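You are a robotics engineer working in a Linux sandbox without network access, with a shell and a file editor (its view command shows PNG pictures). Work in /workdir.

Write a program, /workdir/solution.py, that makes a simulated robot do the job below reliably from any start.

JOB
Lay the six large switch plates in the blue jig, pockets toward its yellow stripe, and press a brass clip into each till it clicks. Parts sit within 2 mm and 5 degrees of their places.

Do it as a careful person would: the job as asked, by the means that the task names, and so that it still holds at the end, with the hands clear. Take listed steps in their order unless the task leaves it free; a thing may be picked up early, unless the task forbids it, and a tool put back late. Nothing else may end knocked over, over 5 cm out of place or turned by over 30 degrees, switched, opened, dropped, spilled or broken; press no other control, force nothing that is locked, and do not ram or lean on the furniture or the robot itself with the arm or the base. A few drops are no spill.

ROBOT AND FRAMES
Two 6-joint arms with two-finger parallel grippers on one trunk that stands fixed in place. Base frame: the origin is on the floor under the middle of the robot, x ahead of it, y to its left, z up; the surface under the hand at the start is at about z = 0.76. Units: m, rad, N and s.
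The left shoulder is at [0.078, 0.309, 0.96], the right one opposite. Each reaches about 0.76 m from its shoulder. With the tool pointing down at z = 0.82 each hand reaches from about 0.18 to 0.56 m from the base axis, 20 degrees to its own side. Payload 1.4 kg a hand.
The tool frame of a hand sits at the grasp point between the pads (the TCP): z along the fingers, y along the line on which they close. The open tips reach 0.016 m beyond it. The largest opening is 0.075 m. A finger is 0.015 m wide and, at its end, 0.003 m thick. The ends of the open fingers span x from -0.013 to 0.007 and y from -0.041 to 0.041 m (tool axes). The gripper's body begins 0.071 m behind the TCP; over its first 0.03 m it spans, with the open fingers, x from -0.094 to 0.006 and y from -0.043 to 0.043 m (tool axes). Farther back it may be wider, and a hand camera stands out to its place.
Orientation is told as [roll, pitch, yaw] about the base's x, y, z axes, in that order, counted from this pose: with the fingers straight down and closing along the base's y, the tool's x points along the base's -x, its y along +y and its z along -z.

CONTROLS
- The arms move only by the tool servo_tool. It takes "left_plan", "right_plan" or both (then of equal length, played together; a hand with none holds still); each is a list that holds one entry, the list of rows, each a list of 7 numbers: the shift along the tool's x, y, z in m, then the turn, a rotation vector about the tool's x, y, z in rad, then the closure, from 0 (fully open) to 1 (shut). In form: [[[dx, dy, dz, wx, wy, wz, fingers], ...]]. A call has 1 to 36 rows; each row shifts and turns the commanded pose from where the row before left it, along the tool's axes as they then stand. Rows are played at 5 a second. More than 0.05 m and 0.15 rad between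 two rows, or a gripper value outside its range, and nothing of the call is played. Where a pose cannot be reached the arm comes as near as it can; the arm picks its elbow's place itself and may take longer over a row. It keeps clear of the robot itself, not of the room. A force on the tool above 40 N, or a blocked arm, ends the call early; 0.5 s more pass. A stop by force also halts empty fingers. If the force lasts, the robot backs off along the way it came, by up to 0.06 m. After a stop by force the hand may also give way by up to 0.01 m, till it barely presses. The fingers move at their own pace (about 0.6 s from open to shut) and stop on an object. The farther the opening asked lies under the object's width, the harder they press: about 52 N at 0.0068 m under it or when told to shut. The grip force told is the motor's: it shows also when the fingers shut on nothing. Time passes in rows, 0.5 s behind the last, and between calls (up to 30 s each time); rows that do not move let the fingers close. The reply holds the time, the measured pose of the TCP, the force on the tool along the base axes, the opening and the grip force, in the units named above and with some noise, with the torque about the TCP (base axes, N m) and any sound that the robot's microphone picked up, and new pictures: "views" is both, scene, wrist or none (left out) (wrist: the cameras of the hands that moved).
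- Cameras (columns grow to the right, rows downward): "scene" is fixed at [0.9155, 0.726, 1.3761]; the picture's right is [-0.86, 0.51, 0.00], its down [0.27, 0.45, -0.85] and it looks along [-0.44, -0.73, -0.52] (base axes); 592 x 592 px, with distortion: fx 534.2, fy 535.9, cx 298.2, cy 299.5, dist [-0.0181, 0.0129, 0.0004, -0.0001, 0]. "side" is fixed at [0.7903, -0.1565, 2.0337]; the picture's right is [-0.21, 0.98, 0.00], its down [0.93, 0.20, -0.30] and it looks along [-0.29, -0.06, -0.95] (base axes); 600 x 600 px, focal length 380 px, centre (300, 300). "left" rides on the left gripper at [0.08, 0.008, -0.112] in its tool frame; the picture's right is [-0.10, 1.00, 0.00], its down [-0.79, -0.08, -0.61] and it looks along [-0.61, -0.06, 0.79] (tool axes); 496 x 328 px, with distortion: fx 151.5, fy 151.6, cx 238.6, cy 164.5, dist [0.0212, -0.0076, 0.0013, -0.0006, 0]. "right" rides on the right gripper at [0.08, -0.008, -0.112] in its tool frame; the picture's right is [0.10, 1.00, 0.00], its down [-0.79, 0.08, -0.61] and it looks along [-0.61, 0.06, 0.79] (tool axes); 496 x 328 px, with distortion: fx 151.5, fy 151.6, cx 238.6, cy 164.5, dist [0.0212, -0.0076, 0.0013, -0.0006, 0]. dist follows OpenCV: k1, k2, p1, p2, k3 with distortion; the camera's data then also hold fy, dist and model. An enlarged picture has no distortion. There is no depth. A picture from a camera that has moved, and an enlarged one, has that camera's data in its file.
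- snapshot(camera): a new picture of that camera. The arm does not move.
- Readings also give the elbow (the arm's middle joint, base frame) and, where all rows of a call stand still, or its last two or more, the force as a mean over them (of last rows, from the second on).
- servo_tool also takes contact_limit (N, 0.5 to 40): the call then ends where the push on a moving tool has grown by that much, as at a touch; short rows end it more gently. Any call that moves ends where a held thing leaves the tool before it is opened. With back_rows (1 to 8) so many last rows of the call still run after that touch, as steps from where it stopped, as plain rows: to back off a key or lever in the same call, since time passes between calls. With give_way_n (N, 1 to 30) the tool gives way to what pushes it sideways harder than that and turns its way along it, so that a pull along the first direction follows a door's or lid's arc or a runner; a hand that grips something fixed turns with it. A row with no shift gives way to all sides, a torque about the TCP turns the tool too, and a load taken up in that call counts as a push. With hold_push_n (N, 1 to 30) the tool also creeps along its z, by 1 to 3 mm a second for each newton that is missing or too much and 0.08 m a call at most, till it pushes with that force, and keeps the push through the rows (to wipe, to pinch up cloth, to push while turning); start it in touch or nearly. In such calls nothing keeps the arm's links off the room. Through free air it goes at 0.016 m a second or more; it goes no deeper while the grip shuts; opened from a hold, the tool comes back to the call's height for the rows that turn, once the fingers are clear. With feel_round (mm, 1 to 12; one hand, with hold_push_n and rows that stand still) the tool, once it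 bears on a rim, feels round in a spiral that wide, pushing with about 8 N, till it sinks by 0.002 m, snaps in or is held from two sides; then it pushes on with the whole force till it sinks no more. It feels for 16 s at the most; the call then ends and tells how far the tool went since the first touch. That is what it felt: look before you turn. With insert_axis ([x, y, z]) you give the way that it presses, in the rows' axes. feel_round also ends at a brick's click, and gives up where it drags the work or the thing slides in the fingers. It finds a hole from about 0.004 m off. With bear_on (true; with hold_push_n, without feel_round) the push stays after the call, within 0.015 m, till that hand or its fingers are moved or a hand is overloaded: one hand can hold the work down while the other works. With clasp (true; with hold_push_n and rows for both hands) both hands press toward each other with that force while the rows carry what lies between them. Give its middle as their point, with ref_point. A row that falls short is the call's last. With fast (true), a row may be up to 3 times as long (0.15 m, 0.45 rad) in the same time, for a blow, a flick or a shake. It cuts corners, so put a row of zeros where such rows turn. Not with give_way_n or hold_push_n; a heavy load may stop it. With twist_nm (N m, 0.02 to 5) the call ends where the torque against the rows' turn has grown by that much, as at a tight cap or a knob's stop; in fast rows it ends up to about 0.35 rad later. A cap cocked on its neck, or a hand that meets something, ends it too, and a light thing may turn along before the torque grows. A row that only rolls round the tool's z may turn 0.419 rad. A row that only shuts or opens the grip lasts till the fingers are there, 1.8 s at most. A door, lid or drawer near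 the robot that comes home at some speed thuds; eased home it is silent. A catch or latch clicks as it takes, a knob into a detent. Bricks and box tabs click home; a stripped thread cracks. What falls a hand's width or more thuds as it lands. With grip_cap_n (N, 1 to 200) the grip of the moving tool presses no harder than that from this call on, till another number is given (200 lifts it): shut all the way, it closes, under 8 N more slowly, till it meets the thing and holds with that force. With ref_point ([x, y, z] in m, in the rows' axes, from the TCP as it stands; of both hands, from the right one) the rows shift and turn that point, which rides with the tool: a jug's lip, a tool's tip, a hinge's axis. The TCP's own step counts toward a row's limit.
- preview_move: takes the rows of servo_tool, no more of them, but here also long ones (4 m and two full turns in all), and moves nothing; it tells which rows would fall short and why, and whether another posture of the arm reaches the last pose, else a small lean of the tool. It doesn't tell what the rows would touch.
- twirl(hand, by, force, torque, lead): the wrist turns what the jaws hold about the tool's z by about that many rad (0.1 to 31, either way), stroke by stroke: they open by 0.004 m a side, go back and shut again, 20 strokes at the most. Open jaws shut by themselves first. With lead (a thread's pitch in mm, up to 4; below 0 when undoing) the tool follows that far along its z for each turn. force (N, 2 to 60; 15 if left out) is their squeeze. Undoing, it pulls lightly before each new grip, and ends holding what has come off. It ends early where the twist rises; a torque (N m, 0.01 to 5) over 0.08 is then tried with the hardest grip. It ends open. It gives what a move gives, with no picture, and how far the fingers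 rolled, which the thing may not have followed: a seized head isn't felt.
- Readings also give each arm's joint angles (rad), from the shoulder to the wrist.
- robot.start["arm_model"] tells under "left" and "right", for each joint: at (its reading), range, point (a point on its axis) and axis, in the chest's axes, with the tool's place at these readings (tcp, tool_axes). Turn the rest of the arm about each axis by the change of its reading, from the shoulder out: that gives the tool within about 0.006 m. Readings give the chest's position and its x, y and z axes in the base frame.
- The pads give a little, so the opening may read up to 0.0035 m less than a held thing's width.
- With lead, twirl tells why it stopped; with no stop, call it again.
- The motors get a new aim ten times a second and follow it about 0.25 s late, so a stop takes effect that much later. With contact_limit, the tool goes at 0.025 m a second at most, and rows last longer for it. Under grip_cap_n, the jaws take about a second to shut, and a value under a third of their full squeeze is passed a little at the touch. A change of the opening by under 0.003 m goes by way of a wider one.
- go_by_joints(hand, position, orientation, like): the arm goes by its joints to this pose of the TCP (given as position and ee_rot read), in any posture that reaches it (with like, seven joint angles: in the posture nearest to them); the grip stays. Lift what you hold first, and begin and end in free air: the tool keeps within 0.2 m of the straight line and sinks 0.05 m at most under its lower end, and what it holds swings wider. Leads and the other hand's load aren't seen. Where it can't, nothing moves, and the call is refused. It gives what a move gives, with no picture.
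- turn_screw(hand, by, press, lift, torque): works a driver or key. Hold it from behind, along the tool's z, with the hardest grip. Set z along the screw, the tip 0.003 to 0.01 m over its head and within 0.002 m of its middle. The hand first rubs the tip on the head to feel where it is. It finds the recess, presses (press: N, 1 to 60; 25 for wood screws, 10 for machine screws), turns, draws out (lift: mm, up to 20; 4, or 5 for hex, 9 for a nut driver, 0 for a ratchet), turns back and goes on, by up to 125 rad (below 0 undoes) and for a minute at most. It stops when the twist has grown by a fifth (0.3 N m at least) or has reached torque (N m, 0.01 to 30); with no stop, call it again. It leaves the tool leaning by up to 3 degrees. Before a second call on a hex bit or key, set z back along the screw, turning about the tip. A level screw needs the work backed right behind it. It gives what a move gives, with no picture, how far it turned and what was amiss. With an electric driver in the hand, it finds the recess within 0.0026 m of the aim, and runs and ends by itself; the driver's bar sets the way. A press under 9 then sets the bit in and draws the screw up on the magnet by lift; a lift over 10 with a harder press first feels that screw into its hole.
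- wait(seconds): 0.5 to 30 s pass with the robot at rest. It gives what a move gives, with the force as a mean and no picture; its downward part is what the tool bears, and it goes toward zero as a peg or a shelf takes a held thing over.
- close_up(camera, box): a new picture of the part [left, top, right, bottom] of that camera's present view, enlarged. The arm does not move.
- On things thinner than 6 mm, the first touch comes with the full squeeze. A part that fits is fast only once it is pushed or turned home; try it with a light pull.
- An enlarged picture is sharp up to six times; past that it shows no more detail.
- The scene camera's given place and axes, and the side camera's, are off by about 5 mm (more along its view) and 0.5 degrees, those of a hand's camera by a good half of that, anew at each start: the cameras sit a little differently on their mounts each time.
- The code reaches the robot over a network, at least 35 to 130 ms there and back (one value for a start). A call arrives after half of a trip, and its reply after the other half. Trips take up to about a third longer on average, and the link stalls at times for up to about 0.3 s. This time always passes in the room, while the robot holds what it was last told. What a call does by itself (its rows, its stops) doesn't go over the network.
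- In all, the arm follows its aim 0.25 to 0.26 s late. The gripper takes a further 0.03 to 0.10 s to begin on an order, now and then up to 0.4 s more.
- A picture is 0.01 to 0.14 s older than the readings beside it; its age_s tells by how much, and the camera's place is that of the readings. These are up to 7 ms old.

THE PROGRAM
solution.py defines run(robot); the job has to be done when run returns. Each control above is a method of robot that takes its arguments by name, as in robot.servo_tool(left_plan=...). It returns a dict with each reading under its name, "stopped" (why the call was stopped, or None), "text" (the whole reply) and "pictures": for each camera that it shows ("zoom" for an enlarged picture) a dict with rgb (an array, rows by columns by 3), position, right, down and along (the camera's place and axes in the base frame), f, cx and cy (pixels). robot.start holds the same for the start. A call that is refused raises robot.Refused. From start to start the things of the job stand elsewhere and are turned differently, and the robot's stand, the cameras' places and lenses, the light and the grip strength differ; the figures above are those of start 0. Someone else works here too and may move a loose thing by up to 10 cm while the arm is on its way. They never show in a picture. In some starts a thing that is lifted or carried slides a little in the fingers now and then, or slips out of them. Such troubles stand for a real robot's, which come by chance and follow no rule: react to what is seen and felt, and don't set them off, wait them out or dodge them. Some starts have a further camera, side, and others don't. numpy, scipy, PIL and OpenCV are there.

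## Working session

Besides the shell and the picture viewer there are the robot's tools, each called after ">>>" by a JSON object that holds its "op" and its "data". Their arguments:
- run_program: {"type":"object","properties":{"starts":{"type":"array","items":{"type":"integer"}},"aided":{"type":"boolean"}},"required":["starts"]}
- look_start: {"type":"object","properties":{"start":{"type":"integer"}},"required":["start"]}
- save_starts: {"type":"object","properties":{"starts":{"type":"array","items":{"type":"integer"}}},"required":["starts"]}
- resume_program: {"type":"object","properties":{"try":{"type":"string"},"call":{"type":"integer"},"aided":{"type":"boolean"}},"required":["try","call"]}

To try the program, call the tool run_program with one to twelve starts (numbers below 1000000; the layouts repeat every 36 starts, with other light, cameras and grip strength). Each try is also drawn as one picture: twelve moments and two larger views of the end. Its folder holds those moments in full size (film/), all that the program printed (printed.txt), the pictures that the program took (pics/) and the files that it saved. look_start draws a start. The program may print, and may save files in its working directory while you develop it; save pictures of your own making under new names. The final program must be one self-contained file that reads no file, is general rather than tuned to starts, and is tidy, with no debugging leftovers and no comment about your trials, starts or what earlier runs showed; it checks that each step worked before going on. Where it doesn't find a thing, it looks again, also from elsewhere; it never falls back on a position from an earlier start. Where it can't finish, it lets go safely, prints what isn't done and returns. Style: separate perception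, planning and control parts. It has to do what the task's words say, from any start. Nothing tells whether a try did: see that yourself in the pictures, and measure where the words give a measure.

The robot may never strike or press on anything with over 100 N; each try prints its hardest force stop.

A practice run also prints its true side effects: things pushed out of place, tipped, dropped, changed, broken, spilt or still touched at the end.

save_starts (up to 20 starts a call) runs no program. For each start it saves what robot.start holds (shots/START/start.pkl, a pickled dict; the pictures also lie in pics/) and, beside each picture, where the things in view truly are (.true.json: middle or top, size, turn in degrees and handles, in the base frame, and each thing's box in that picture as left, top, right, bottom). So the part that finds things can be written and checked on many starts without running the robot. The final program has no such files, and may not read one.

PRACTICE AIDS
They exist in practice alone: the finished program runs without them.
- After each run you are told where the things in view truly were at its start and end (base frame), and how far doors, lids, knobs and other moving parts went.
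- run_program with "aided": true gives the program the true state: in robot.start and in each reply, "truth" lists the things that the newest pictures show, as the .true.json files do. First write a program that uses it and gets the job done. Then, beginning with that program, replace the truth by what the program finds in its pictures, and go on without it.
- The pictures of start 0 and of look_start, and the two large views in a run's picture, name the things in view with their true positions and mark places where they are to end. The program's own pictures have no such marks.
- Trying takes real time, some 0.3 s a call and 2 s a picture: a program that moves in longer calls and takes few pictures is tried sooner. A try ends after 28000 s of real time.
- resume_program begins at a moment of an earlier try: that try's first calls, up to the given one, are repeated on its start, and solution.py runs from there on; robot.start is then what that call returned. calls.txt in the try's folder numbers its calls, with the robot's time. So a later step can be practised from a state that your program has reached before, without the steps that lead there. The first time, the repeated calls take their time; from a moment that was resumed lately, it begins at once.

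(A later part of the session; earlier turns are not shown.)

```bash
cd /workdir; sed -n 480,806p src/b_see.py
```

```text
    """Tell whether a plate's outline against the jig is that of a seated one.

    At the pocket's end more is allowed, since blue and yellow blur to grey there.
    """
    hidden, backdrop = picture.hidden | picture.silhouette(covers, 4), picture.colours.max(2)
    sight = carry(inverse(seat), picture.pose[:3, 3])
    across, misses = np.linspace(-3, 3, 25) * MM, []
    for axis, side, half in itertools.product((0, 1), (-1, 1), (-1, 1)):
        points = np.empty((3, len(across), 3))
        points[..., axis] = side * (PLATE.size[axis] / 2 + across)
        points[..., 1 - axis] = half * PLATE.size[1 - axis] * np.array([[0.2], [0.3], [0.4]])
        points[..., 2] = PLATE.seat_depth if side * sight[axis] > PLATE.size[axis] / 2 else PLATE.size[2]
        pixels = picture.project(carry(seat, points))
        shown = ~picture.sample(hidden, pixels, 1).any(1)
        if shown.any():
            miss = np.median(0.5 - picture.sample(backdrop, pixels).mean(1)[shown]) * np.ptp(across)
            misses.append(miss - 0.7 * MM * (axis == 0 and side > 0))
    DBG('outline', picture=picture, seat=seat, misses=np.array(misses) * 1e3, covers=covers)
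    return len(misses) >= 4 and np.abs(misses).max() < 1.5 * MM


def plate_sits(picture, seat, clips):
    """Tell whether a plate lies flat in its seat; with clips in the way, its slope is harder to see."""
    fit = fit_part(picture, PLATE, seat, SEATED, covers=clips)
    off = step_between(seat, fit.pose)
    DBG('inspect', picture=picture, fit=fit, kind=PLATE, off=off * 1e3)
    slopes = (0.13, 0.07) if clips else (0.08, 0.035)
    level = (np.abs(off) < (2 * MM, 2 * MM, 2.5 * MM, *slopes, 0.06)).all()
    return outline_fits(picture, seat, clips) and level and fit.score > 0.55


def clip_sits(picture, seat):
    fit = fit_part(picture, CLIP, seat, SEATED)
    DBG('inspect', picture=picture, fit=fit, kind=CLIP, off=step_between(seat, fit.pose) * 1e3)
    return fit.score > 0.35 and distance(seat, fit.pose) < 3 * MM


def plate_candidates(picture, centre, half, floor, known):
    """Poses at which the outline of a plate seems to show, outside some known solids."""
    overhead = Overhead(picture, centre, half + 0.03, floor + PLATE.size[2], 1 * MM)
    unknown = overhead.warp(picture.silhouette(known, 2)) == 0
    edges = edge_field(overhead.warp(picture.soft), overhead.valid, 0.8) * unknown[..., None]
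    calm = np.clip(1.6 - 2 * cv2.blur(np.linalg.norm(edges, axis=2), (25, 25)), 0, 1)
    pale = cv2.dilate(1 - overhead.warp(picture.colours.max(2)), np.ones((5, 5)))
    yaws = np.arange(0, 360, 5) * DEG
    matches = overhead.search(edges * (calm * pale)[..., None], outline_stencil(PLATE), yaws, 0.012, 8)
    return [raised(pose, -PLATE.size[2]) for score, pose in matches if score > 0.15]


def clip_candidates(picture, centre, half, floor, known, largest=np.inf):
    """Places of spots of brass, outside some known solids and outside patches over the `largest` area."""
    overhead = Overhead(picture, centre, half + 0.02, floor + CLIP.size[2] / 2, 1 * MM)
    brass = overhead.warp(picture.colours[..., 1] * (picture.silhouette(known, 2) == 0))
    _, patches, stats, _ = cv2.connectedComponentsWithStats((brass > 0.5).astype(np.uint8))
    brass[(patches > 0) & (stats[patches, cv2.CC_STAT_AREA] * overhead.cell ** 2 > largest)] = 0
    spots = cv2.GaussianBlur(brass, (0, 0), 6) - cv2.GaussianBlur(brass, (0, 0), 16)
    peaks = overhead.peaks(spots, 0.014, 10)
    return [make_pose((*overhead.points[cell][:2], floor)) for cell, score in peaks if score > 0.12]


def best_of(fits):
    return max(fits, key=lambda fit: fit.score + 0.3 * fit.seen)


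def either_way(picture, fit, spread):
    """A plate's fit or the one turned round about the pocket, which may suit a partly hidden plate better."""
    turned = fit.pose @ make_pose((2 * CLIP_IN_PLATE[0, 3], 0, 0), rot_z(np.pi))
    return best_of([fit, fit_part(picture, PLATE, turned, spread)])


def top_mark(picture, kind, pose):
    """How clearly the mark of a part's top shows, from 0 to 1: a plate's pocket, or the notch between a clip's lips."""
    if kind is PLATE:
        return fit_edges(picture, np.array(POCKET_EDGES), pose, SEATED / 5, (2, 1.5)).score
    side, contrasts = np.sign(carry(inverse(pose), picture.pose[:3, 3])[1]), []
    for y, z in ((6.4, 11), (6.4, 11.5), (5, 11.5)):
        line = grid((-8.5, -7.5, -6.5, -3.5, -2, 0, 2, 3.5, 6.5, 7.5, 8.5), [side * y], [z])
        left, notch, right = np.split(picture.sample(picture.soft, picture.project(carry(pose, line))[None])[0], (3, 8))
        contrasts.append(min(np.linalg.norm(notch - lip.mean(0), axis=1).mean() for lip in (left, right)))
    return min(max(contrasts) / 0.2, 1)


def plate_is_tipped(picture, pose):
    """Tell whether all four sides of a tipped plate's upper face show, and no pocket where it should have none."""
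    foot, (length, width, height) = lying_frame(pose, PLATE.size)
    outline = rectangle_edges(-length / 2 / MM, length / 2 / MM, width / 2 / MM, height / MM, (4, 4), 1.5)
    sides = [fit_edges(picture, side, foot, SEATED / 5, (2, 1.5)).score for side in np.split(np.array(outline), 4)]
    pockets = [top_mark(picture, PLATE, PLATE.turned(pose, flip)) for flip in (rot_x(np.pi), rot_y(np.pi))]
    return min(sides) > 0.5 and max(pockets) < POCKET_SHOWS


def covers_brass(picture, pose, known):
    """How well a clip's outline suits the patch of brass under it, from 0 to 1."""
    solid, shown = [carry(pose, CLIP.corners)], (picture.hidden | picture.silhouette(known, 2)) == 0
    outline = picture.silhouette(solid, 0) > 0
    _, patches = cv2.connectedComponents(picture.silhouette(solid, 7 * picture.scale(pose))
                                         * (shown & (picture.colours[..., 1] > 0.5)))
    pixels = cv2.findNonZero(np.isin(patches, patches[outline & (patches > 0)]).astype(np.uint8))
    if pixels is None:
        return 0.0
    patch = cv2.fillConvexPoly(np.zeros_like(picture.hidden), cv2.convexHull(pixels), 1) > 0
    return (patch & outline & shown).sum() / ((patch | outline) & shown).sum()


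def likeliest(picture, kind, fits, known):
    """Of some fits to one part that differ in where its top is, the best one in a list, or an empty list."""
    suits = [covers_brass(picture, fit.pose, known) if kind is CLIP else 1.0 for fit in fits]
    merits = [fit.score * suit * (1 + top_mark(picture, kind, fit.pose)) for fit, suit in zip(fits, suits)]
    best = np.argmax(merits)
    return [fits[best]] * int(suits[best] > 0.7)


def upright_plates(picture, centre, half, known):
    steps = np.arange(-3, 4) * 1.2 * MM
    for start in plate_candidates(picture, centre, half, TABLE_Z, known):
        guesses = around(start, steps, steps, [0], [0], [0], (-0.05, 0, 0.05, np.pi))
        fit = either_way(picture, fit_best(picture, PLATE, guesses, count=2), UPRIGHT)
        if top_mark(picture, PLATE, fit.pose) > POCKET_SHOWS:
            yield fit


def upright_clips(picture, centre, half, known):
    steps = np.arange(-7, 8) * 1.2 * MM
    for start in clip_candidates(picture, centre, half, TABLE_Z, known):
        guesses = around(start, steps, steps, [0], [0], [0], np.arange(0, 180, 10) * DEG)
        yield fit_best(picture, CLIP, guesses, count=2)


def fit_tipped(picture, kind, places, turns, known):
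    """Fit a part that lies at one of some places on the table after one of some turns; gives a list of at most one fit."""
    poses = [resting_pose(kind.size, turn) for turn in turns]
    return likeliest(picture, kind, [fit_best(picture, kind, places @ pose, lying_spread(pose), 4) for pose in poses], known)


def tipped_plates(picture, centre, half, known):
    turns = [rot_z(yaw) @ rot_x(roll) for yaw in (0, np.pi) for roll in (np.pi / 2, -np.pi / 2)] + [rot_x(np.pi)]
    for start in plate_candidates(picture, centre, half, TABLE_Z, known)[:4]:
        places = around(start, np.arange(-7, 8) * 1.5 * MM, np.arange(-15, 16) * 1.3 * MM, [0], [0], [0], (-0.06, 0, 0.06))
        yield from (fit for fit in fit_tipped(picture, PLATE, places, turns, known) if plate_is_tipped(picture, fit.pose))


def tipped_clips(picture, centre, half, known):
    steps = np.arange(-6, 7) * 1.2 * MM
    turns = [rot_x(quarter * np.pi / 2) for quarter in (1, 2, 3)]
    for start in clip_candidates(picture, centre, half, TABLE_Z, known, LARGEST_CLIP_PATCH)[:4]:
        places = around(start, steps, steps, [0], [0], [0], np.arange(0, 180, 7.5) * DEG)
        yield from fit_tipped(picture, CLIP, places, turns, known)


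def askew_plates(picture, centre, half, known):
    steps, top = np.arange(-2, 3) * 1.8 * MM, make_pose((0, 0, PLATE.size[2]))
    for start in plate_candidates(picture, centre, half, TABLE_Z + 10 * MM, known)[:5]:
        guesses = [around(picture.slid(start @ top, rise) @ make_pose(rotation=rot_z(turn)), steps, steps, [0],
                          np.arange(-2, 3) * 0.2, np.arange(-3, 4) * 0.12, (-0.08, 0, 0.08)) @ inverse(top)
                   for rise in (-6 * MM, 5 * MM) for turn in (0, np.pi)]
        fit = best_of(fit_best(picture, PLATE, some, ASKEW, 2) for some in guesses)
        fit = either_way(picture, fit_part(picture, PLATE, fit.pose, ASKEW, 2.5 * MM), ASKEW)
        if top_mark(picture, PLATE, fit.pose) < POCKET_SHOWS:
            fit = fit_part(picture, PLATE, PLATE.turned(fit.pose, rot_x(np.pi)), ASKEW)
        if fit.pose[2, 2] > 0 or plate_is_tipped(picture, fit.pose):
            yield fit


def askew_clips(picture, centre, half, known):
    steps = np.arange(-4, 5) * 1.6 * MM
    tumbles = [rot_y(pitch) @ rot_x(roll) for pitch in (-0.4, 0, 0.4) for roll in np.linspace(0, np.pi, 9)]
    tumbles += [rot_y(pitch) for pitch in np.linspace(0.8, 2.35, 5)]
    for start in clip_candidates(picture, centre, half, TABLE_Z + 12 * MM, known, LARGEST_CLIP_PATCH)[:3]:
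        places = around(start, steps, steps, [0], [0], [0], np.arange(0, 360, 12) * DEG)
        fits = [fit_best(picture, CLIP, CLIP.turned(places, tumble), ASKEW, 1) for tumble in tumbles]
        yield from likeliest(picture, CLIP, [fit_part(picture, CLIP, fit.pose, ASKEW) for fit in fits] + fits, known)


def apart(picture, pose, jig):
    """How plain a plate's rim and the table round it look, from 0 to 1; on a heap of other things they do not."""
    foot, size = lying_frame(pose, PLATE.size)
    roughness, level = picture.roughness(pose), 0.0
    for points, known in ((PLATE_RIM * size / PLATE.size, []), (PLATE_SURROUND, [carry(jig, JIG_CORNERS)])):
        pixels = picture.project(carry(foot, points))[None]
        shown = picture.sample(picture.hidden | picture.silhouette(known, 12), pixels, 1) == 0
        level += picture.sample(roughness, pixels)[shown].sum() / max(shown.sum(), 10)
    return np.clip((0.035 - level) / 0.021, 0, 1)


def distinct(picture, kind, fits):
    """The convincing ones among some fits, one for each place in the picture."""
    found, places = [], []
    for fit in sorted(fits, key=lambda fit: 0.08 * fit.askew - fit.score):
        middle = fit.pose @ kind.middle
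        place = picture.slid(middle, TABLE_Z - middle[2, 3])
        convincing = fit.score > (0.6 if fit.askew else 0.67) and fit.seen > 0.8
        if convincing and all(distance(place, other) > 0.9 * kind.size[1] for other in places):
            found.append(fit)
            places.append(place)
    return found


def clear_of_jig(picture, kind, pose, jig):
    """Tell whether the top of a part shows beside the jig rather than on it."""
    corners = sorted(carry(pose, kind.corners), key=lambda corner: corner[2])[4:]
    corners = [picture.slid(make_pose(corner), jig[2, 3] - corner[2])[:3, 3] for corner in corners]
    return (np.abs(carry(inverse(jig), corners))[:, :2] > JIG_SIZE[:2] / 2 - 4 * MM).any(1).all()


SEARCHES = {PLATE: (upright_plates, tipped_plates, askew_plates), CLIP: (upright_clips, tipped_clips, askew_clips)}


def find_parts(picture, kind, centre, half, jig, filled, askew):
    """Loose parts of a kind within about `half` of a place: upright on the table or, if `askew`, lying anyhow."""
    def on_table(search):
        fits = search(picture.without([carry(jig, JIG_TOP)]), centre, half, known)
        return [replace(fit, seen=fit_part(picture, kind, fit.pose).seen)
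                for fit in fits if clear_of_jig(picture, kind, fit.pose, jig)]

    def convincing(fits, askew):
        return distinct(picture, kind, [replace(fit, score=fit.score * apart(picture, fit.pose, jig) if kind is PLATE
                                                else fit.score, askew=askew) for fit in fits])

    upright, tipped, anyhow = SEARCHES[kind]
    seats = [jig @ seat_pose(kind, slot) for slot in filled]
    known = [carry(jig, STRIPE)] + [carry(seat, kind.corners) for seat in seats]
    fits = convincing(on_table(upright), False)
    if askew:
        known += [carry(fit.pose, kind.corners) for fit in fits if fit.score > 0.8 or kind is PLATE]
        fits += convincing(on_table(tipped), True)
        known += [carry(fit.pose, kind.corners) for fit in fits if fit.askew]
        fits += convincing([fit for fit in anyhow(picture, centre, half, known)
                            if -8 * MM < carry(fit.pose, kind.corners)[:, 2].min() - TABLE_Z < 0.03], True)
    return [fit for fit in distinct(picture, kind, fits) if all(distance(fit.pose, seat) > 8 * MM for seat in seats)]


class Clutter:
    """A map of where the table has looked plain, apart from the parts found on it."""

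    CENTRE, HALF, CELL = np.array([0.45, 0.0]), 0.55, 2 * MM

    def __init__(self):
        self.level = np.ones((2 * int(self.HALF / self.CELL) + 1,) * 2, np.float32)

    def add(self, picture, solids):
        overhead = Overhead(picture, self.CENTRE, self.HALF, TABLE_Z, self.CELL)
        image = cv2.GaussianBlur(picture.soft, (0, 0), 1.0)
        contrast = np.abs(cv2.Laplacian(image, -1, ksize=5)).max(2) * (picture.silhouette(solids, 10) == 0)
        level = overhead.warp(cv2.dilate(contrast, np.ones((3, 3))))
        near = np.linalg.norm(overhead.points - picture.pose[:3, 3], axis=2) < 0.45
        self.level = np.where(overhead.valid & near, np.minimum(self.level, level), self.level)

    def mark(self, pose):
        """Note that something lies under a pose."""
        row, column = np.round((pose[:2, 3] - self.CENTRE) / self.CELL).astype(int) + len(self.level) // 2
        cv2.circle(self.level, (int(column), int(row)), int(0.03 / self.CELL), 1.0, -1)

    def at(self, points):
        """The share of some points of the table that did not look plain."""
        cells = np.round((points[:, :2] - self.CENTRE) / self.CELL).astype(int) + len(self.level) // 2
        return (self.level[tuple(cells.clip(0, len(self.level) - 1).T)] > 0.5).mean()


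def find_fingertips(picture, jig):
    """Pixels of the two fingertips against the jig, left one first, or None."""
    face = [(x, y, 0) for x in (-0.04, 0.027) for y in (-0.12, 0.12)]
    backdrop = picture.silhouette([carry(jig, face)], 0)
    fingers = cv2.morphologyEx((picture.colours[..., 0] < 0.5) * backdrop, cv2.MORPH_OPEN, np.ones((3, 3)))
    count, labels, stats, _ = cv2.connectedComponentsWithStats(fingers)
    if count < 3:
        return None
    tips = []
    for label in 1 + np.argsort(stats[1:, cv2.CC_STAT_AREA])[-2:]:
        top = stats[label, cv2.CC_STAT_TOP]
        column = np.nonzero(labels[top:top + 4] == label)[1].mean()
        if top < 4 or not backdrop[top - 4, int(column)]:
            return None
        tips.append((column, top - 0.5))
    return np.array(sorted(tips))


def fingertip_points(opening):
    """The points of the tool that `find_fingertips` sees."""
    return np.array([(TIP_FRONT, side * (opening / 2 + 2 * MM), TIP_Z) for side in (-1, 1)])


class Calibration:
    """Fits both arm models and the jig's place to views of the jig and of the fingertips."""

    def __init__(self):
        self.jig_views, self.tip_views, self.touch_views = defaultdict(list), defaultdict(list), defaultdict(list)
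        self.jig = None

    def add_jig(self, model, q, play, picture, pose):
        self.jig_views[model].append((q, play, inverse(picture.pose) @ pose))
        if self.jig is None:
            self.jig = make_pose((*pose[:2, 3], TABLE_Z + JIG_SIZE[2]), rot_z(yaw_of(pose)))

    def add_tips(self, model, opening, picture, pixels):
        self.tip_views[model].append((opening, (pixels - picture.centre) / picture.focal))

    def add_touch(self, model, picture, pose):
        """Note a view of the jig taken while the fingertips rest on it."""
        self.touch_views[model].append(inverse(pose) @ picture.pose)

    def misses(self, model, jig):
        """How far the model misses each of its views, in standard deviations."""
        mount, misses = model.mount, []
        for q, play, seen in self.jig_views[model]:
            miss = step_between(jig, model.actual(q, play) @ mount @ seen)
            misses.append(miss / (0.4 * MM, 0.4 * MM, 0.5 * MM, 0.002, 0.004, 0.0015))
        for camera in self.touch_views[model]:
            misses.append(carry(camera @ inverse(mount), [(0, 0, TIP_Z)])[:, 2] / (0.1 * MM))
        for opening, rays in self.tip_views[model]:
            local = carry(inverse(mount), fingertip_points(opening))
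            misses.append((local[:, :2] / local[:, 2:] - rays).ravel() / 0.001)
        return misses

    def solve(self, models):
        count = len(ArmModel.TYPICAL)
        start = self.jig

        def residuals(x):
            self.jig = nudged(start, (x[0] * 0.01, x[1] * 0.01, 0, 0, 0, x[2] * 0.02))
            terms = [x[3:]]
            for model, errors in zip(models, x[3:].reshape(-1, count)):
                model.errors = ArmModel.TYPICAL + errors * ArmModel.SPREAD
                terms += [miss / (1 + (miss / 3) ** 2) ** 0.25 for miss in self.misses(model, self.jig)]
            return np.concatenate(terms)

        x = np.concatenate([np.zeros(3)] + [(m.errors - ArmModel.TYPICAL) / ArmModel.SPREAD for m in models])
        residuals(least_squares(residuals, x, max_nfev=25, ftol=1e-4).x)
```

```bash
cd /workdir; cat src/c_plan.py
```

```text
# ======================================================================
# Planning
# ======================================================================

def park_joints(side):
    return np.array([0.75 * side, 0.1, 0.0, -0.15, 0.0, 0.0])


def view_pose(model, point, yaw, tilt, span, angle=18 * DEG, roll=0.0):
    """Tool pose whose camera is `span` from a point and sees it `angle` off the tool's z.

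    The fingertips are 30 degrees off; points at smaller angles are clear of them.
    """
    rotation = hand_rotation(yaw, tilt, roll)
    sight = rotation @ (-np.sin(angle), 0, np.cos(angle))
    return make_pose(np.asarray(point) - span * sight - rotation @ model.mount[:3, 3], rotation)


def lowest_point(model, tool):
    """Height above the table of the fingertips or the camera, whichever is lower."""
    tip, camera = carry(tool, [(0, 0, TIP_Z), model.mount[:3, 3]])[:, 2]
    return min(tip, camera - 0.02) - TABLE_Z


def clear_of_trunk(model, tool):
    return all(x > 0.16 or abs(y) > 0.42 for x, y, _ in carry(tool, [model.mount[:3, 3], ArmModel.TOOL]))


def plan_view(model, point, span, tilt=0.0, turn=0.0, roll=0.0, angle=18 * DEG, clearance=0.04):
    """A pose that views the point much as asked and that the arm reaches, or None."""
    for more_span, more_tilt in itertools.product((0, 0.04, 0.08, 0.14, 0.2), np.arange(0, 45, 5) * DEG):
        if tilt + more_tilt < 42 * DEG:
            pose = view_pose(model, point, model.bearing(point) + turn, tilt + more_tilt, span + more_span, angle, roll)
            out = np.hypot(*(pose[:2, 3] - model.base[:2]))
            if model.slack(pose) > 0.05 and lowest_point(model, pose) > clearance and out > 0.2 and clear_of_trunk(model, pose):
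                return pose
    return None


def plan_lift(model, pose, height):
    """The pose `height` higher, drawn in toward the shoulder as far as the arm needs."""
    inward = rot_z(model.bearing(pose[:3, 3])) @ (-1, 0, 0)
    options = [make_pose(inward * pull) @ raised(pose, height) for pull in np.arange(0, 0.1, 0.002)]
    return next((option for option in options if model.slack(option) > 0), max(options, key=model.slack))


def survey_points(model, shift=0.0):
    """Places on the table that together cover one arm's reach; `shift` moves them between those."""
    rings = ((0.3, (-50, -18, 14, 45)), (0.41, (42, 18, -6, -30)), (0.52, (-28, -8, 12, 32)), (0.64, (26, 10, -6, -22)))
    return [model.base * (1, 1, 0) + rot_z(-model.side * (bearing + 10 * shift) * DEG) @ (out + 0.05 * shift, 0, TABLE_Z)
            for out, bearings in rings for bearing in bearings]


def points_round(place):
    """Places to look at for a part that may have been moved."""
    return [place + rot_z(quarter * np.pi / 2) @ (0.075, 0, 0) for quarter in range(4)]


def points_along(start, end):
    """Places to look at for a part that left the fingers on the way between two others."""
    return list(np.linspace(start, end, int(np.linalg.norm(end - start) / 0.07) + 2))


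@dataclass(eq=False)
class Part:
    """A loose part where it was last seen, whether it lies askew, and the grasps that failed on it."""
    kind: Kind
    pose: np.ndarray
    askew: bool = False
    failed: list = field(default_factory=list)

    @property
    def hopeless(self):
        return len(self.failed) >= 8

    @property
    def foot(self):
        return lying_frame(self.pose, self.kind.size)[0]

    @property
    def size(self):
        return lying_frame(self.pose, self.kind.size)[1]


class Obstacles:
    """Boxes to keep clear of, each given by the pose of its foot and its size."""

    def __init__(self, boxes):
        self.frames = np.array([inverse(pose @ make_pose((0, 0, size[2] / 2))) for pose, size in boxes])
        self.halves = np.array([size / 2 for _, size in boxes])

    def room(self, points):
        """Least distance of some points from the boxes; below 0 inside one."""
        local = np.einsum("bij,pj->pbi", self.frames[:, :3, :3], points) + self.frames[:, :3, 3]
        return (np.abs(local) - self.halves).max(2).min()


GAPS = np.array([8, 6, 4.5, 3.5, 2.5]) * MM
TILTS = np.arange(0, 49, 3) * DEG
SEATING_TILTS = TILTS[:8]
RIGHTING_TILTS = {PLATE: np.array([47, -33]) * DEG, CLIP: np.array([42, -25]) * DEG}


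@dataclass
class Grasp:
    """A way to hold a box of some size: the hand faces `quarter` right angles from its x axis."""
    size: np.ndarray
    quarter: int
    tilt: float
    ahead: float = 0.0
    deep: bool = False
    gap: float = GAPS[0]

    @property
    def width(self):
        return self.size[1 - self.quarter % 2]

    @property
    def height(self):
        """Height of the fingertips above the foot; unless deep, they stay clear of a seat's rim."""
        return 3.5 * MM if self.deep else self.size[2] - 4.8 * MM

    @property
    def hold(self):
        """The tool's pose in the frame of the foot."""
        back = TIP_FRONT * min(1 - self.tilt / (45 * DEG), 1)
        height = self.height + (TIP_FRONT - TIP_BACK) * max(-np.sin(self.tilt), 0)
        corner = rot_z(self.quarter * np.pi / 2) @ (self.ahead - back, 0, height)
        rotation = hand_rotation(self.quarter * np.pi / 2, self.tilt)
        return make_pose(corner - rotation @ (TIP_FRONT, 0, TIP_Z), rotation)

    @property
    def outline(self):
        """Points on the opened fingers, the gripper's body and the camera, in the tool frame."""
        fingers = [(x, side * (self.width / 2 + y), z) for z, thickness, back in FINGER_SECTIONS[:3]
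                   for x in np.linspace(back, TIP_FRONT, 4) for y in (0, self.gap + thickness) for side in (-1, 1)]
        return np.r_[fingers, HAND_BULK]

    def rolled(self, tilt):
        """The tool's pose over a spot on which the held box comes to rest when the hand leans by another tilt."""
        hold = make_pose(rotation=hand_rotation(self.quarter * np.pi / 2, tilt))
        box = carry(hold @ inverse(self.hold), box_corners(*self.size[:2] / 2, 0, self.size[2]))
        tips = carry(hold, [(x, 0, TIP_Z) for x in (TIP_FRONT, TIP_BACK)])
        return make_pose(-np.r_[box.mean(0)[:2], np.r_[box, tips][:, 2].min()]) @ hold


@dataclass
class Move:
    """One arm takes a part to its seat in a slot or, with no slot, to a spot on the table.

    `goal` is the part's pose in the seat, or else the tool's pose at the spot.
    """
    cost: float
    model: ArmModel
    part: Part
    grasp: Grasp
    goal: np.ndarray
    slot: int = None


def plan_glide(model, tool, gap=GAPS[0]):
    """A far and a near pose from which the hand glides down and outward to `tool`.

    On that way no joint stands still or turns back, so that their friction is predictable.
    """
    outward = rot_z(model.bearing(tool[:3, 3]))
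    return [make_pose(outward @ offset) @ tool for offset in ((-0.016, 0.005 * model.side, 0.024), (-0.4 * gap, 0, 0.009))]


def strain(model, tool):
    """The cost of working at a pose: a straight elbow makes the arm coarse, and the trunk cramps it."""
    if model.slack(tool) < 0.02 or not clear_of_trunk(model, tool) or model.slack(plan_glide(model, tool)[0]) < 0:
        return np.inf
    x, y, _ = carry(tool, ArmModel.TOOL)
    cramp = max(min(0.25 - x, 0.25 - abs(y)), 0)
    return (min(model.motors(tool)[2] + 0.4, 0) / 0.3) ** 2 + (cramp / 0.02) ** 2


def tilt_cost(tilt):
    return (tilt / 0.3) ** 2 + 0.3 * (tilt > 0)


def fit_fingers(grasp, tool, obstacles):
    """Open a grasp as wide as its surroundings allow; gives the cost of the narrowness."""
    for grasp.gap in GAPS:
        lack = max(2 * MM - obstacles.room(carry(tool, grasp.outline)), 0)
        if not lack:
            break
    return (GAPS[0] - grasp.gap) / (3 * MM) + lack / (0.3 * MM)


def plan_grasps(model, part, obstacles):
    """The grasps that an arm can make on a part, each with its cost, the cheapest first."""
    foot, size, options = part.foot, part.size, []
    if np.hypot(*(foot[:2, 3] - model.base[:2])) > model.REACH:
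        return options
    for quarter, shift, deep in itertools.product(range(4), (0, -1, 1, -2, 2), {False, part.askew}):
        for tilt in TILTS:
            grasp = Grasp(size, quarter, tilt, shift * size[quarter % 2] / 7, deep or tilt > SEATING_TILTS[-1])
            tool = foot @ grasp.hold
            effort = strain(model, tool)
            if effort < np.inf:
                lowest = tool if part.askew else raised(tool, 2.1 * MM - grasp.height)
                cost = effort + tilt_cost(tilt) + fit_fingers(grasp, lowest, obstacles) + 0.8 * abs(shift)
                cost += 0.5 * (quarter % 2) + 2 * (part.askew and not deep) + 3 * part.failed.count((model.side, quarter))
                options.append((cost, grasp))
                if tilt >= SEATING_TILTS[-1] and effort < 1:
                    break
    return sorted(options, key=lambda option: option[0])


def seating_cost(model, kind, grasp, jig, slot):
    """The cost of putting a part held like this in a slot, and the pose in which it would sit."""
    seat = jig @ seat_pose(kind, slot)
    seats = [seat @ make_pose(rotation=rot_z(turn)) for turn in np.arange(0, 6, kind.period)]
    effort, seat = min(((strain(model, seat @ grasp.hold), seat) for seat in seats), key=lambda pair: pair[0])
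    return 2 * effort if effort < 2.3 and grasp.tilt <= SEATING_TILTS[-1] else np.inf, seat


def plan_seating(model, part, grasps, jig, slot):
    """The cheapest move that takes a part straight to a slot, or None."""
    best = None
    for cost, grasp in grasps:
        if best and cost >= best.cost:
            break
        if grasp.tilt <= SEATING_TILTS[-1]:
            more, seat = seating_cost(model, part.kind, grasp, jig, slot)
            if cost + more < (best.cost if best else np.inf):
                best = Move(cost + more, model, part, grasp, seat, slot)
    return best


def seating_holds(models, kind, jig, slot):
    """The cheapest holds with which a slot can be served, each as cost, arm and hold."""
    holds = []
    for model, quarter in itertools.product(models, range(4)):
        grasps = [Grasp(kind.size, quarter, tilt) for tilt in SEATING_TILTS]
        holds.append(min(((tilt_cost(grasp.tilt) + seating_cost(model, kind, grasp, jig, slot)[0], model, grasp.hold)
                          for grasp in grasps), key=lambda hold: hold[0]))
    return [hold for hold in holds if hold[0] < min(cost for cost, _, _ in holds) + 2.5]


def plan_push(models, seat):
    """The arm and the tool pose with which shut fingertips rest on the clip in a seat."""
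    grasps = [Grasp(CLIP.size, quarter, tilt, 2 * MM) for quarter in range(4) for tilt in SEATING_TILTS]
    pushes = [(model, raised(seat @ grasp.hold, CLIP.size[2] - grasp.height), grasp.tilt)
              for model in models for grasp in grasps]
    return min(pushes, key=lambda push: strain(*push[:2]) + tilt_cost(push[2]))[:2]


class FreeSpace:
    """The spots near the jig where a part of some kind can be put down and taken up again at any angle."""

    def __init__(self, kind, obstacles, clutter, jig):
        self.obstacles, self.clutter = obstacles, clutter
        radius = np.hypot(*kind.size[:2]) / 2 + 0.02
        disc = np.array([(x, y, 5 * MM) for x, y in itertools.product(np.linspace(-radius, radius, 17), repeat=2)
                         if np.hypot(x, y) <= radius])
        spots = grid(np.arange(260, 600, 20), np.arange(-420, 421, 20), [0]) + (0, jig[1, 3], TABLE_Z)
        self.spots = [spot for spot in spots if clutter.at(spot + disc) < 0.012 and obstacles.room(spot + disc) > 0]

    def risk(self, tool):
        """The cost of bringing a leaning hand's body or camera down near known or unknown things."""
        bulk = carry(tool, HAND_BULK)
        low = bulk[bulk[:, 2] < TABLE_Z + 0.04]
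        if not len(low):
            return 0.0
        beneath = (low[:, None] + grid(*[range(-12, 13, 4)] * 2, [0])).reshape(-1, 3)
        return np.inf if self.obstacles.room(low) < 8 * MM else min(10 * self.clutter.at(beneath), 1.5)


def plan_spot(model, tool, hold, space, next_holds, toward):
    """The tool pose that puts down a part now held at `tool` where one of the next holds can take over, or None."""
    def suits(model, tool, limit):
        effort = strain(model, tool)
        return effort < limit and effort + space.risk(tool) < limit

    facing = np.arctan2(-hold[0, 1], hold[1, 1])
    spots = sorted(space.spots, key=lambda spot: np.linalg.norm(spot - tool[:3, 3]) + np.linalg.norm(spot - toward))
    for limit, spot, turn in itertools.product((0.6, 2.3), spots, np.array([0, 30, -30, 60, -60, 90, -90]) * DEG):
        goal = make_pose(spot, rot_z(model.bearing(spot) + turn - facing))
        if (suits(model, goal @ hold, limit) and any(suits(other, goal @ then, limit) for _, other, then in next_holds)
                and all(model.slack(step) > -0.01 and clear_of_trunk(model, step)
                        for step in plan_carry(model, tool, goal @ hold, 0.028))):
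            return goal @ hold
    return None


def plan_staging(model, part, grasps, space, next_holds, toward):
    """The cheapest move of a part to a free spot from where one of the next holds can take over."""
    tried = set()
    for cost, grasp in grasps:
        if grasp.quarter not in tried and cost < grasps[0][0] + 3:
            tried.add(grasp.quarter)
            goal = plan_spot(model, part.foot @ grasp.hold, grasp.hold, space, next_holds, toward)
            if goal is not None:
                return Move(cost, model, part, grasp, goal)
    return None


def upright_holds(models, size):
    return [(0.0, model, Grasp(size, quarter, 0).hold) for model in models for quarter in range(4)]


def righting_grasps(part):
    """Pairs of a grasp and a hold at release that roll a tipped part toward its foot."""
    top, both = part.foot[:3, :3].T @ part.pose[:3, 2], RIGHTING_TILTS[part.kind]
    for quarter, (first, last) in itertools.product(range(4), (both, both[::-1])):
        if top @ rot_z(quarter * np.pi / 2)[:, 0] * np.sign(first) < -0.5 or top[2] < -0.5 and quarter % 2:
            grasp = Grasp(part.size, quarter, first, deep=True)
            yield grasp, grasp.rolled(last)


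def plan_rescue(models, part, obstacles, space):
    """A move that takes a part that lies askew to a free spot, rolling it over if it has tipped; or None."""
    place, righting = part.pose[:3, 3], list(righting_grasps(part))
    on_table = part.foot[2, 3] < TABLE_Z + 6 * MM and lies_level(part.pose)
    for (grasp, release), model in itertools.product(righting if on_table else (), models):
        tool = part.foot @ grasp.hold
        if strain(model, tool) + space.risk(tool) + fit_fingers(grasp, tool, obstacles) + len(part.failed) < 3:
            goal = plan_spot(model, tool, release, space, upright_holds(models, part.size), place)
            if goal is not None:
                return Move(0.0, model, part, grasp, goal)
    next_holds = [(0.0, model, grasp.hold) for model in models for grasp, _ in righting]
    moves = [plan_staging(model, part, plan_grasps(model, part, obstacles), space,
                          next_holds or upright_holds(models, part.size), place) for model in models]
    return min(filter(None, moves), key=lambda move: move.cost, default=None)


def plan_move(models, grasps, slots, jig, space):
    """The next move, given for each part the grasps of each arm; None if no part can be moved."""
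    parts = [part for part in grasps if any(grasps[part].values())]
    if not parts:
        return None
    kind = parts[0].kind
    holds = [seating_holds(models, kind, jig, slot) for slot in slots]
    direct, costs = {}, np.zeros((len(parts), len(slots)))
    for (i, part), (j, slot) in itertools.product(enumerate(parts), enumerate(slots)):
        moves = filter(None, (plan_seating(model, part, grasps[part][model], jig, slot) for model in models))
        direct[i, j] = min(moves, key=lambda move: move.cost, default=None)
        staged = min((options[0][0] + then + (5 if model is taker else 6 + 4 * options[0][1].tilt)
                      for model, options in grasps[part].items() if options for then, taker, _ in holds[j]), default=100)
        if direct[i, j] and direct[i, j].cost > staged:
            direct[i, j] = None
        costs[i, j] = (direct[i, j].cost if direct[i, j] else staged) + distance(part.pose, jig @ slot_pose(slot))

    for i, j in sorted(zip(*linear_sum_assignment(costs)), key=lambda pair: costs[pair]):
        if direct[i, j]:
            return direct[i, j]
        model, options = min(((m, o) for m, o in grasps[parts[i]].items() if o), key=lambda pair: pair[1][0][0])
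        for next_holds in (holds[j], upright_holds(models, kind.size)):
            move = plan_staging(model, parts[i], options, space, next_holds, (jig @ slot_pose(slots[j]))[:3, 3])
            if move:
                return move
    return None


def squared(held, quarter):
    """A part's pose in the tool frame once the closing fingers have centred and squared it."""
    across = held[:3, 1 - quarter % 2]
    turn = Rotation.from_rotvec(np.cross(across * np.sign(across[1]), (0, 1, 0))).as_matrix()
    return make_pose(held[:3, 3] * (1, 0, 1), turn @ held[:3, :3])


def plan_carry(model, start, goal, height):
    """Tool poses that lift a held part, take it across level, and end `height` over the goal."""
    turns = [model.motors(pose) for pose in (start, goal)]
    sweep = (turns[1] - turns[0]) @ (1, 0, 0, 0, 0, 1)
    sweep += wrapped(np.arctan2(*goal[1::-1, 1]) - np.arctan2(*start[1::-1, 1]) - sweep)
    unturned = make_pose(goal[:3, 3], rot_z(-sweep) @ goal[:3, :3])
    rest = Rotation.from_matrix(unturned[:3, :3] @ start[:3, :3].T).as_rotvec()
    count = int(max(distance(start, goal) / 0.022, abs(sweep) / 0.12)) + 1
    way = []
    for share in np.linspace(0, 1, count + 1):
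        place = start[:3, 3] + share * (goal[:3, 3] - start[:3, 3])
        rotation = rot_z(share * sweep) @ Rotation.from_rotvec(share * rest).as_matrix() @ start[:3, :3]
        way.append(plan_lift(model, make_pose((*place[:2], goal[2, 3]), rotation), height))
    return way


def plan_insertions(model, kind, seat, held):
    """Ways to seat a held part, as lists of tool poses, the easiest for the arm first.

    The arm is too coarse to hit the seat outright.  So one corner of the part dips
    into it, is drawn against both walls, and the part is then levelled there.
    """
    pull, level = (15, -0.4) if kind is PLATE else (9, 0)
    stages = np.array([(4.5, 4, 1), (4.5, -9, 1), (-pull, -9, 1), (-pull, -9, 0.25), (-2, -10, level)])
    ways = []
    for signs in np.array(list(itertools.product((-1, 1), repeat=2))):
        corner = np.r_[signs * kind.size[:2] / 2, 0]
        dip = 3.2 * MM / kind.size[1::-1] * signs[::-1] * (-1, 1)
        way = []
        for inward, height, share in stages:
            pose = nudged(seat, (0, 0, 0, *dip * share, 0))
            aim = corner + np.r_[-signs * inward * MM, kind.seat_depth + height * MM]
            way.append(make_pose(carry(seat, aim) - carry(pose, corner)) @ pose @ inverse(held))
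        if model.slack(way[0]) > 0 and model.slack(way[-1]) > -0.04:
            ways.append(way)
    return sorted(ways, key=lambda way: -model.motors(way[0])[2])
```

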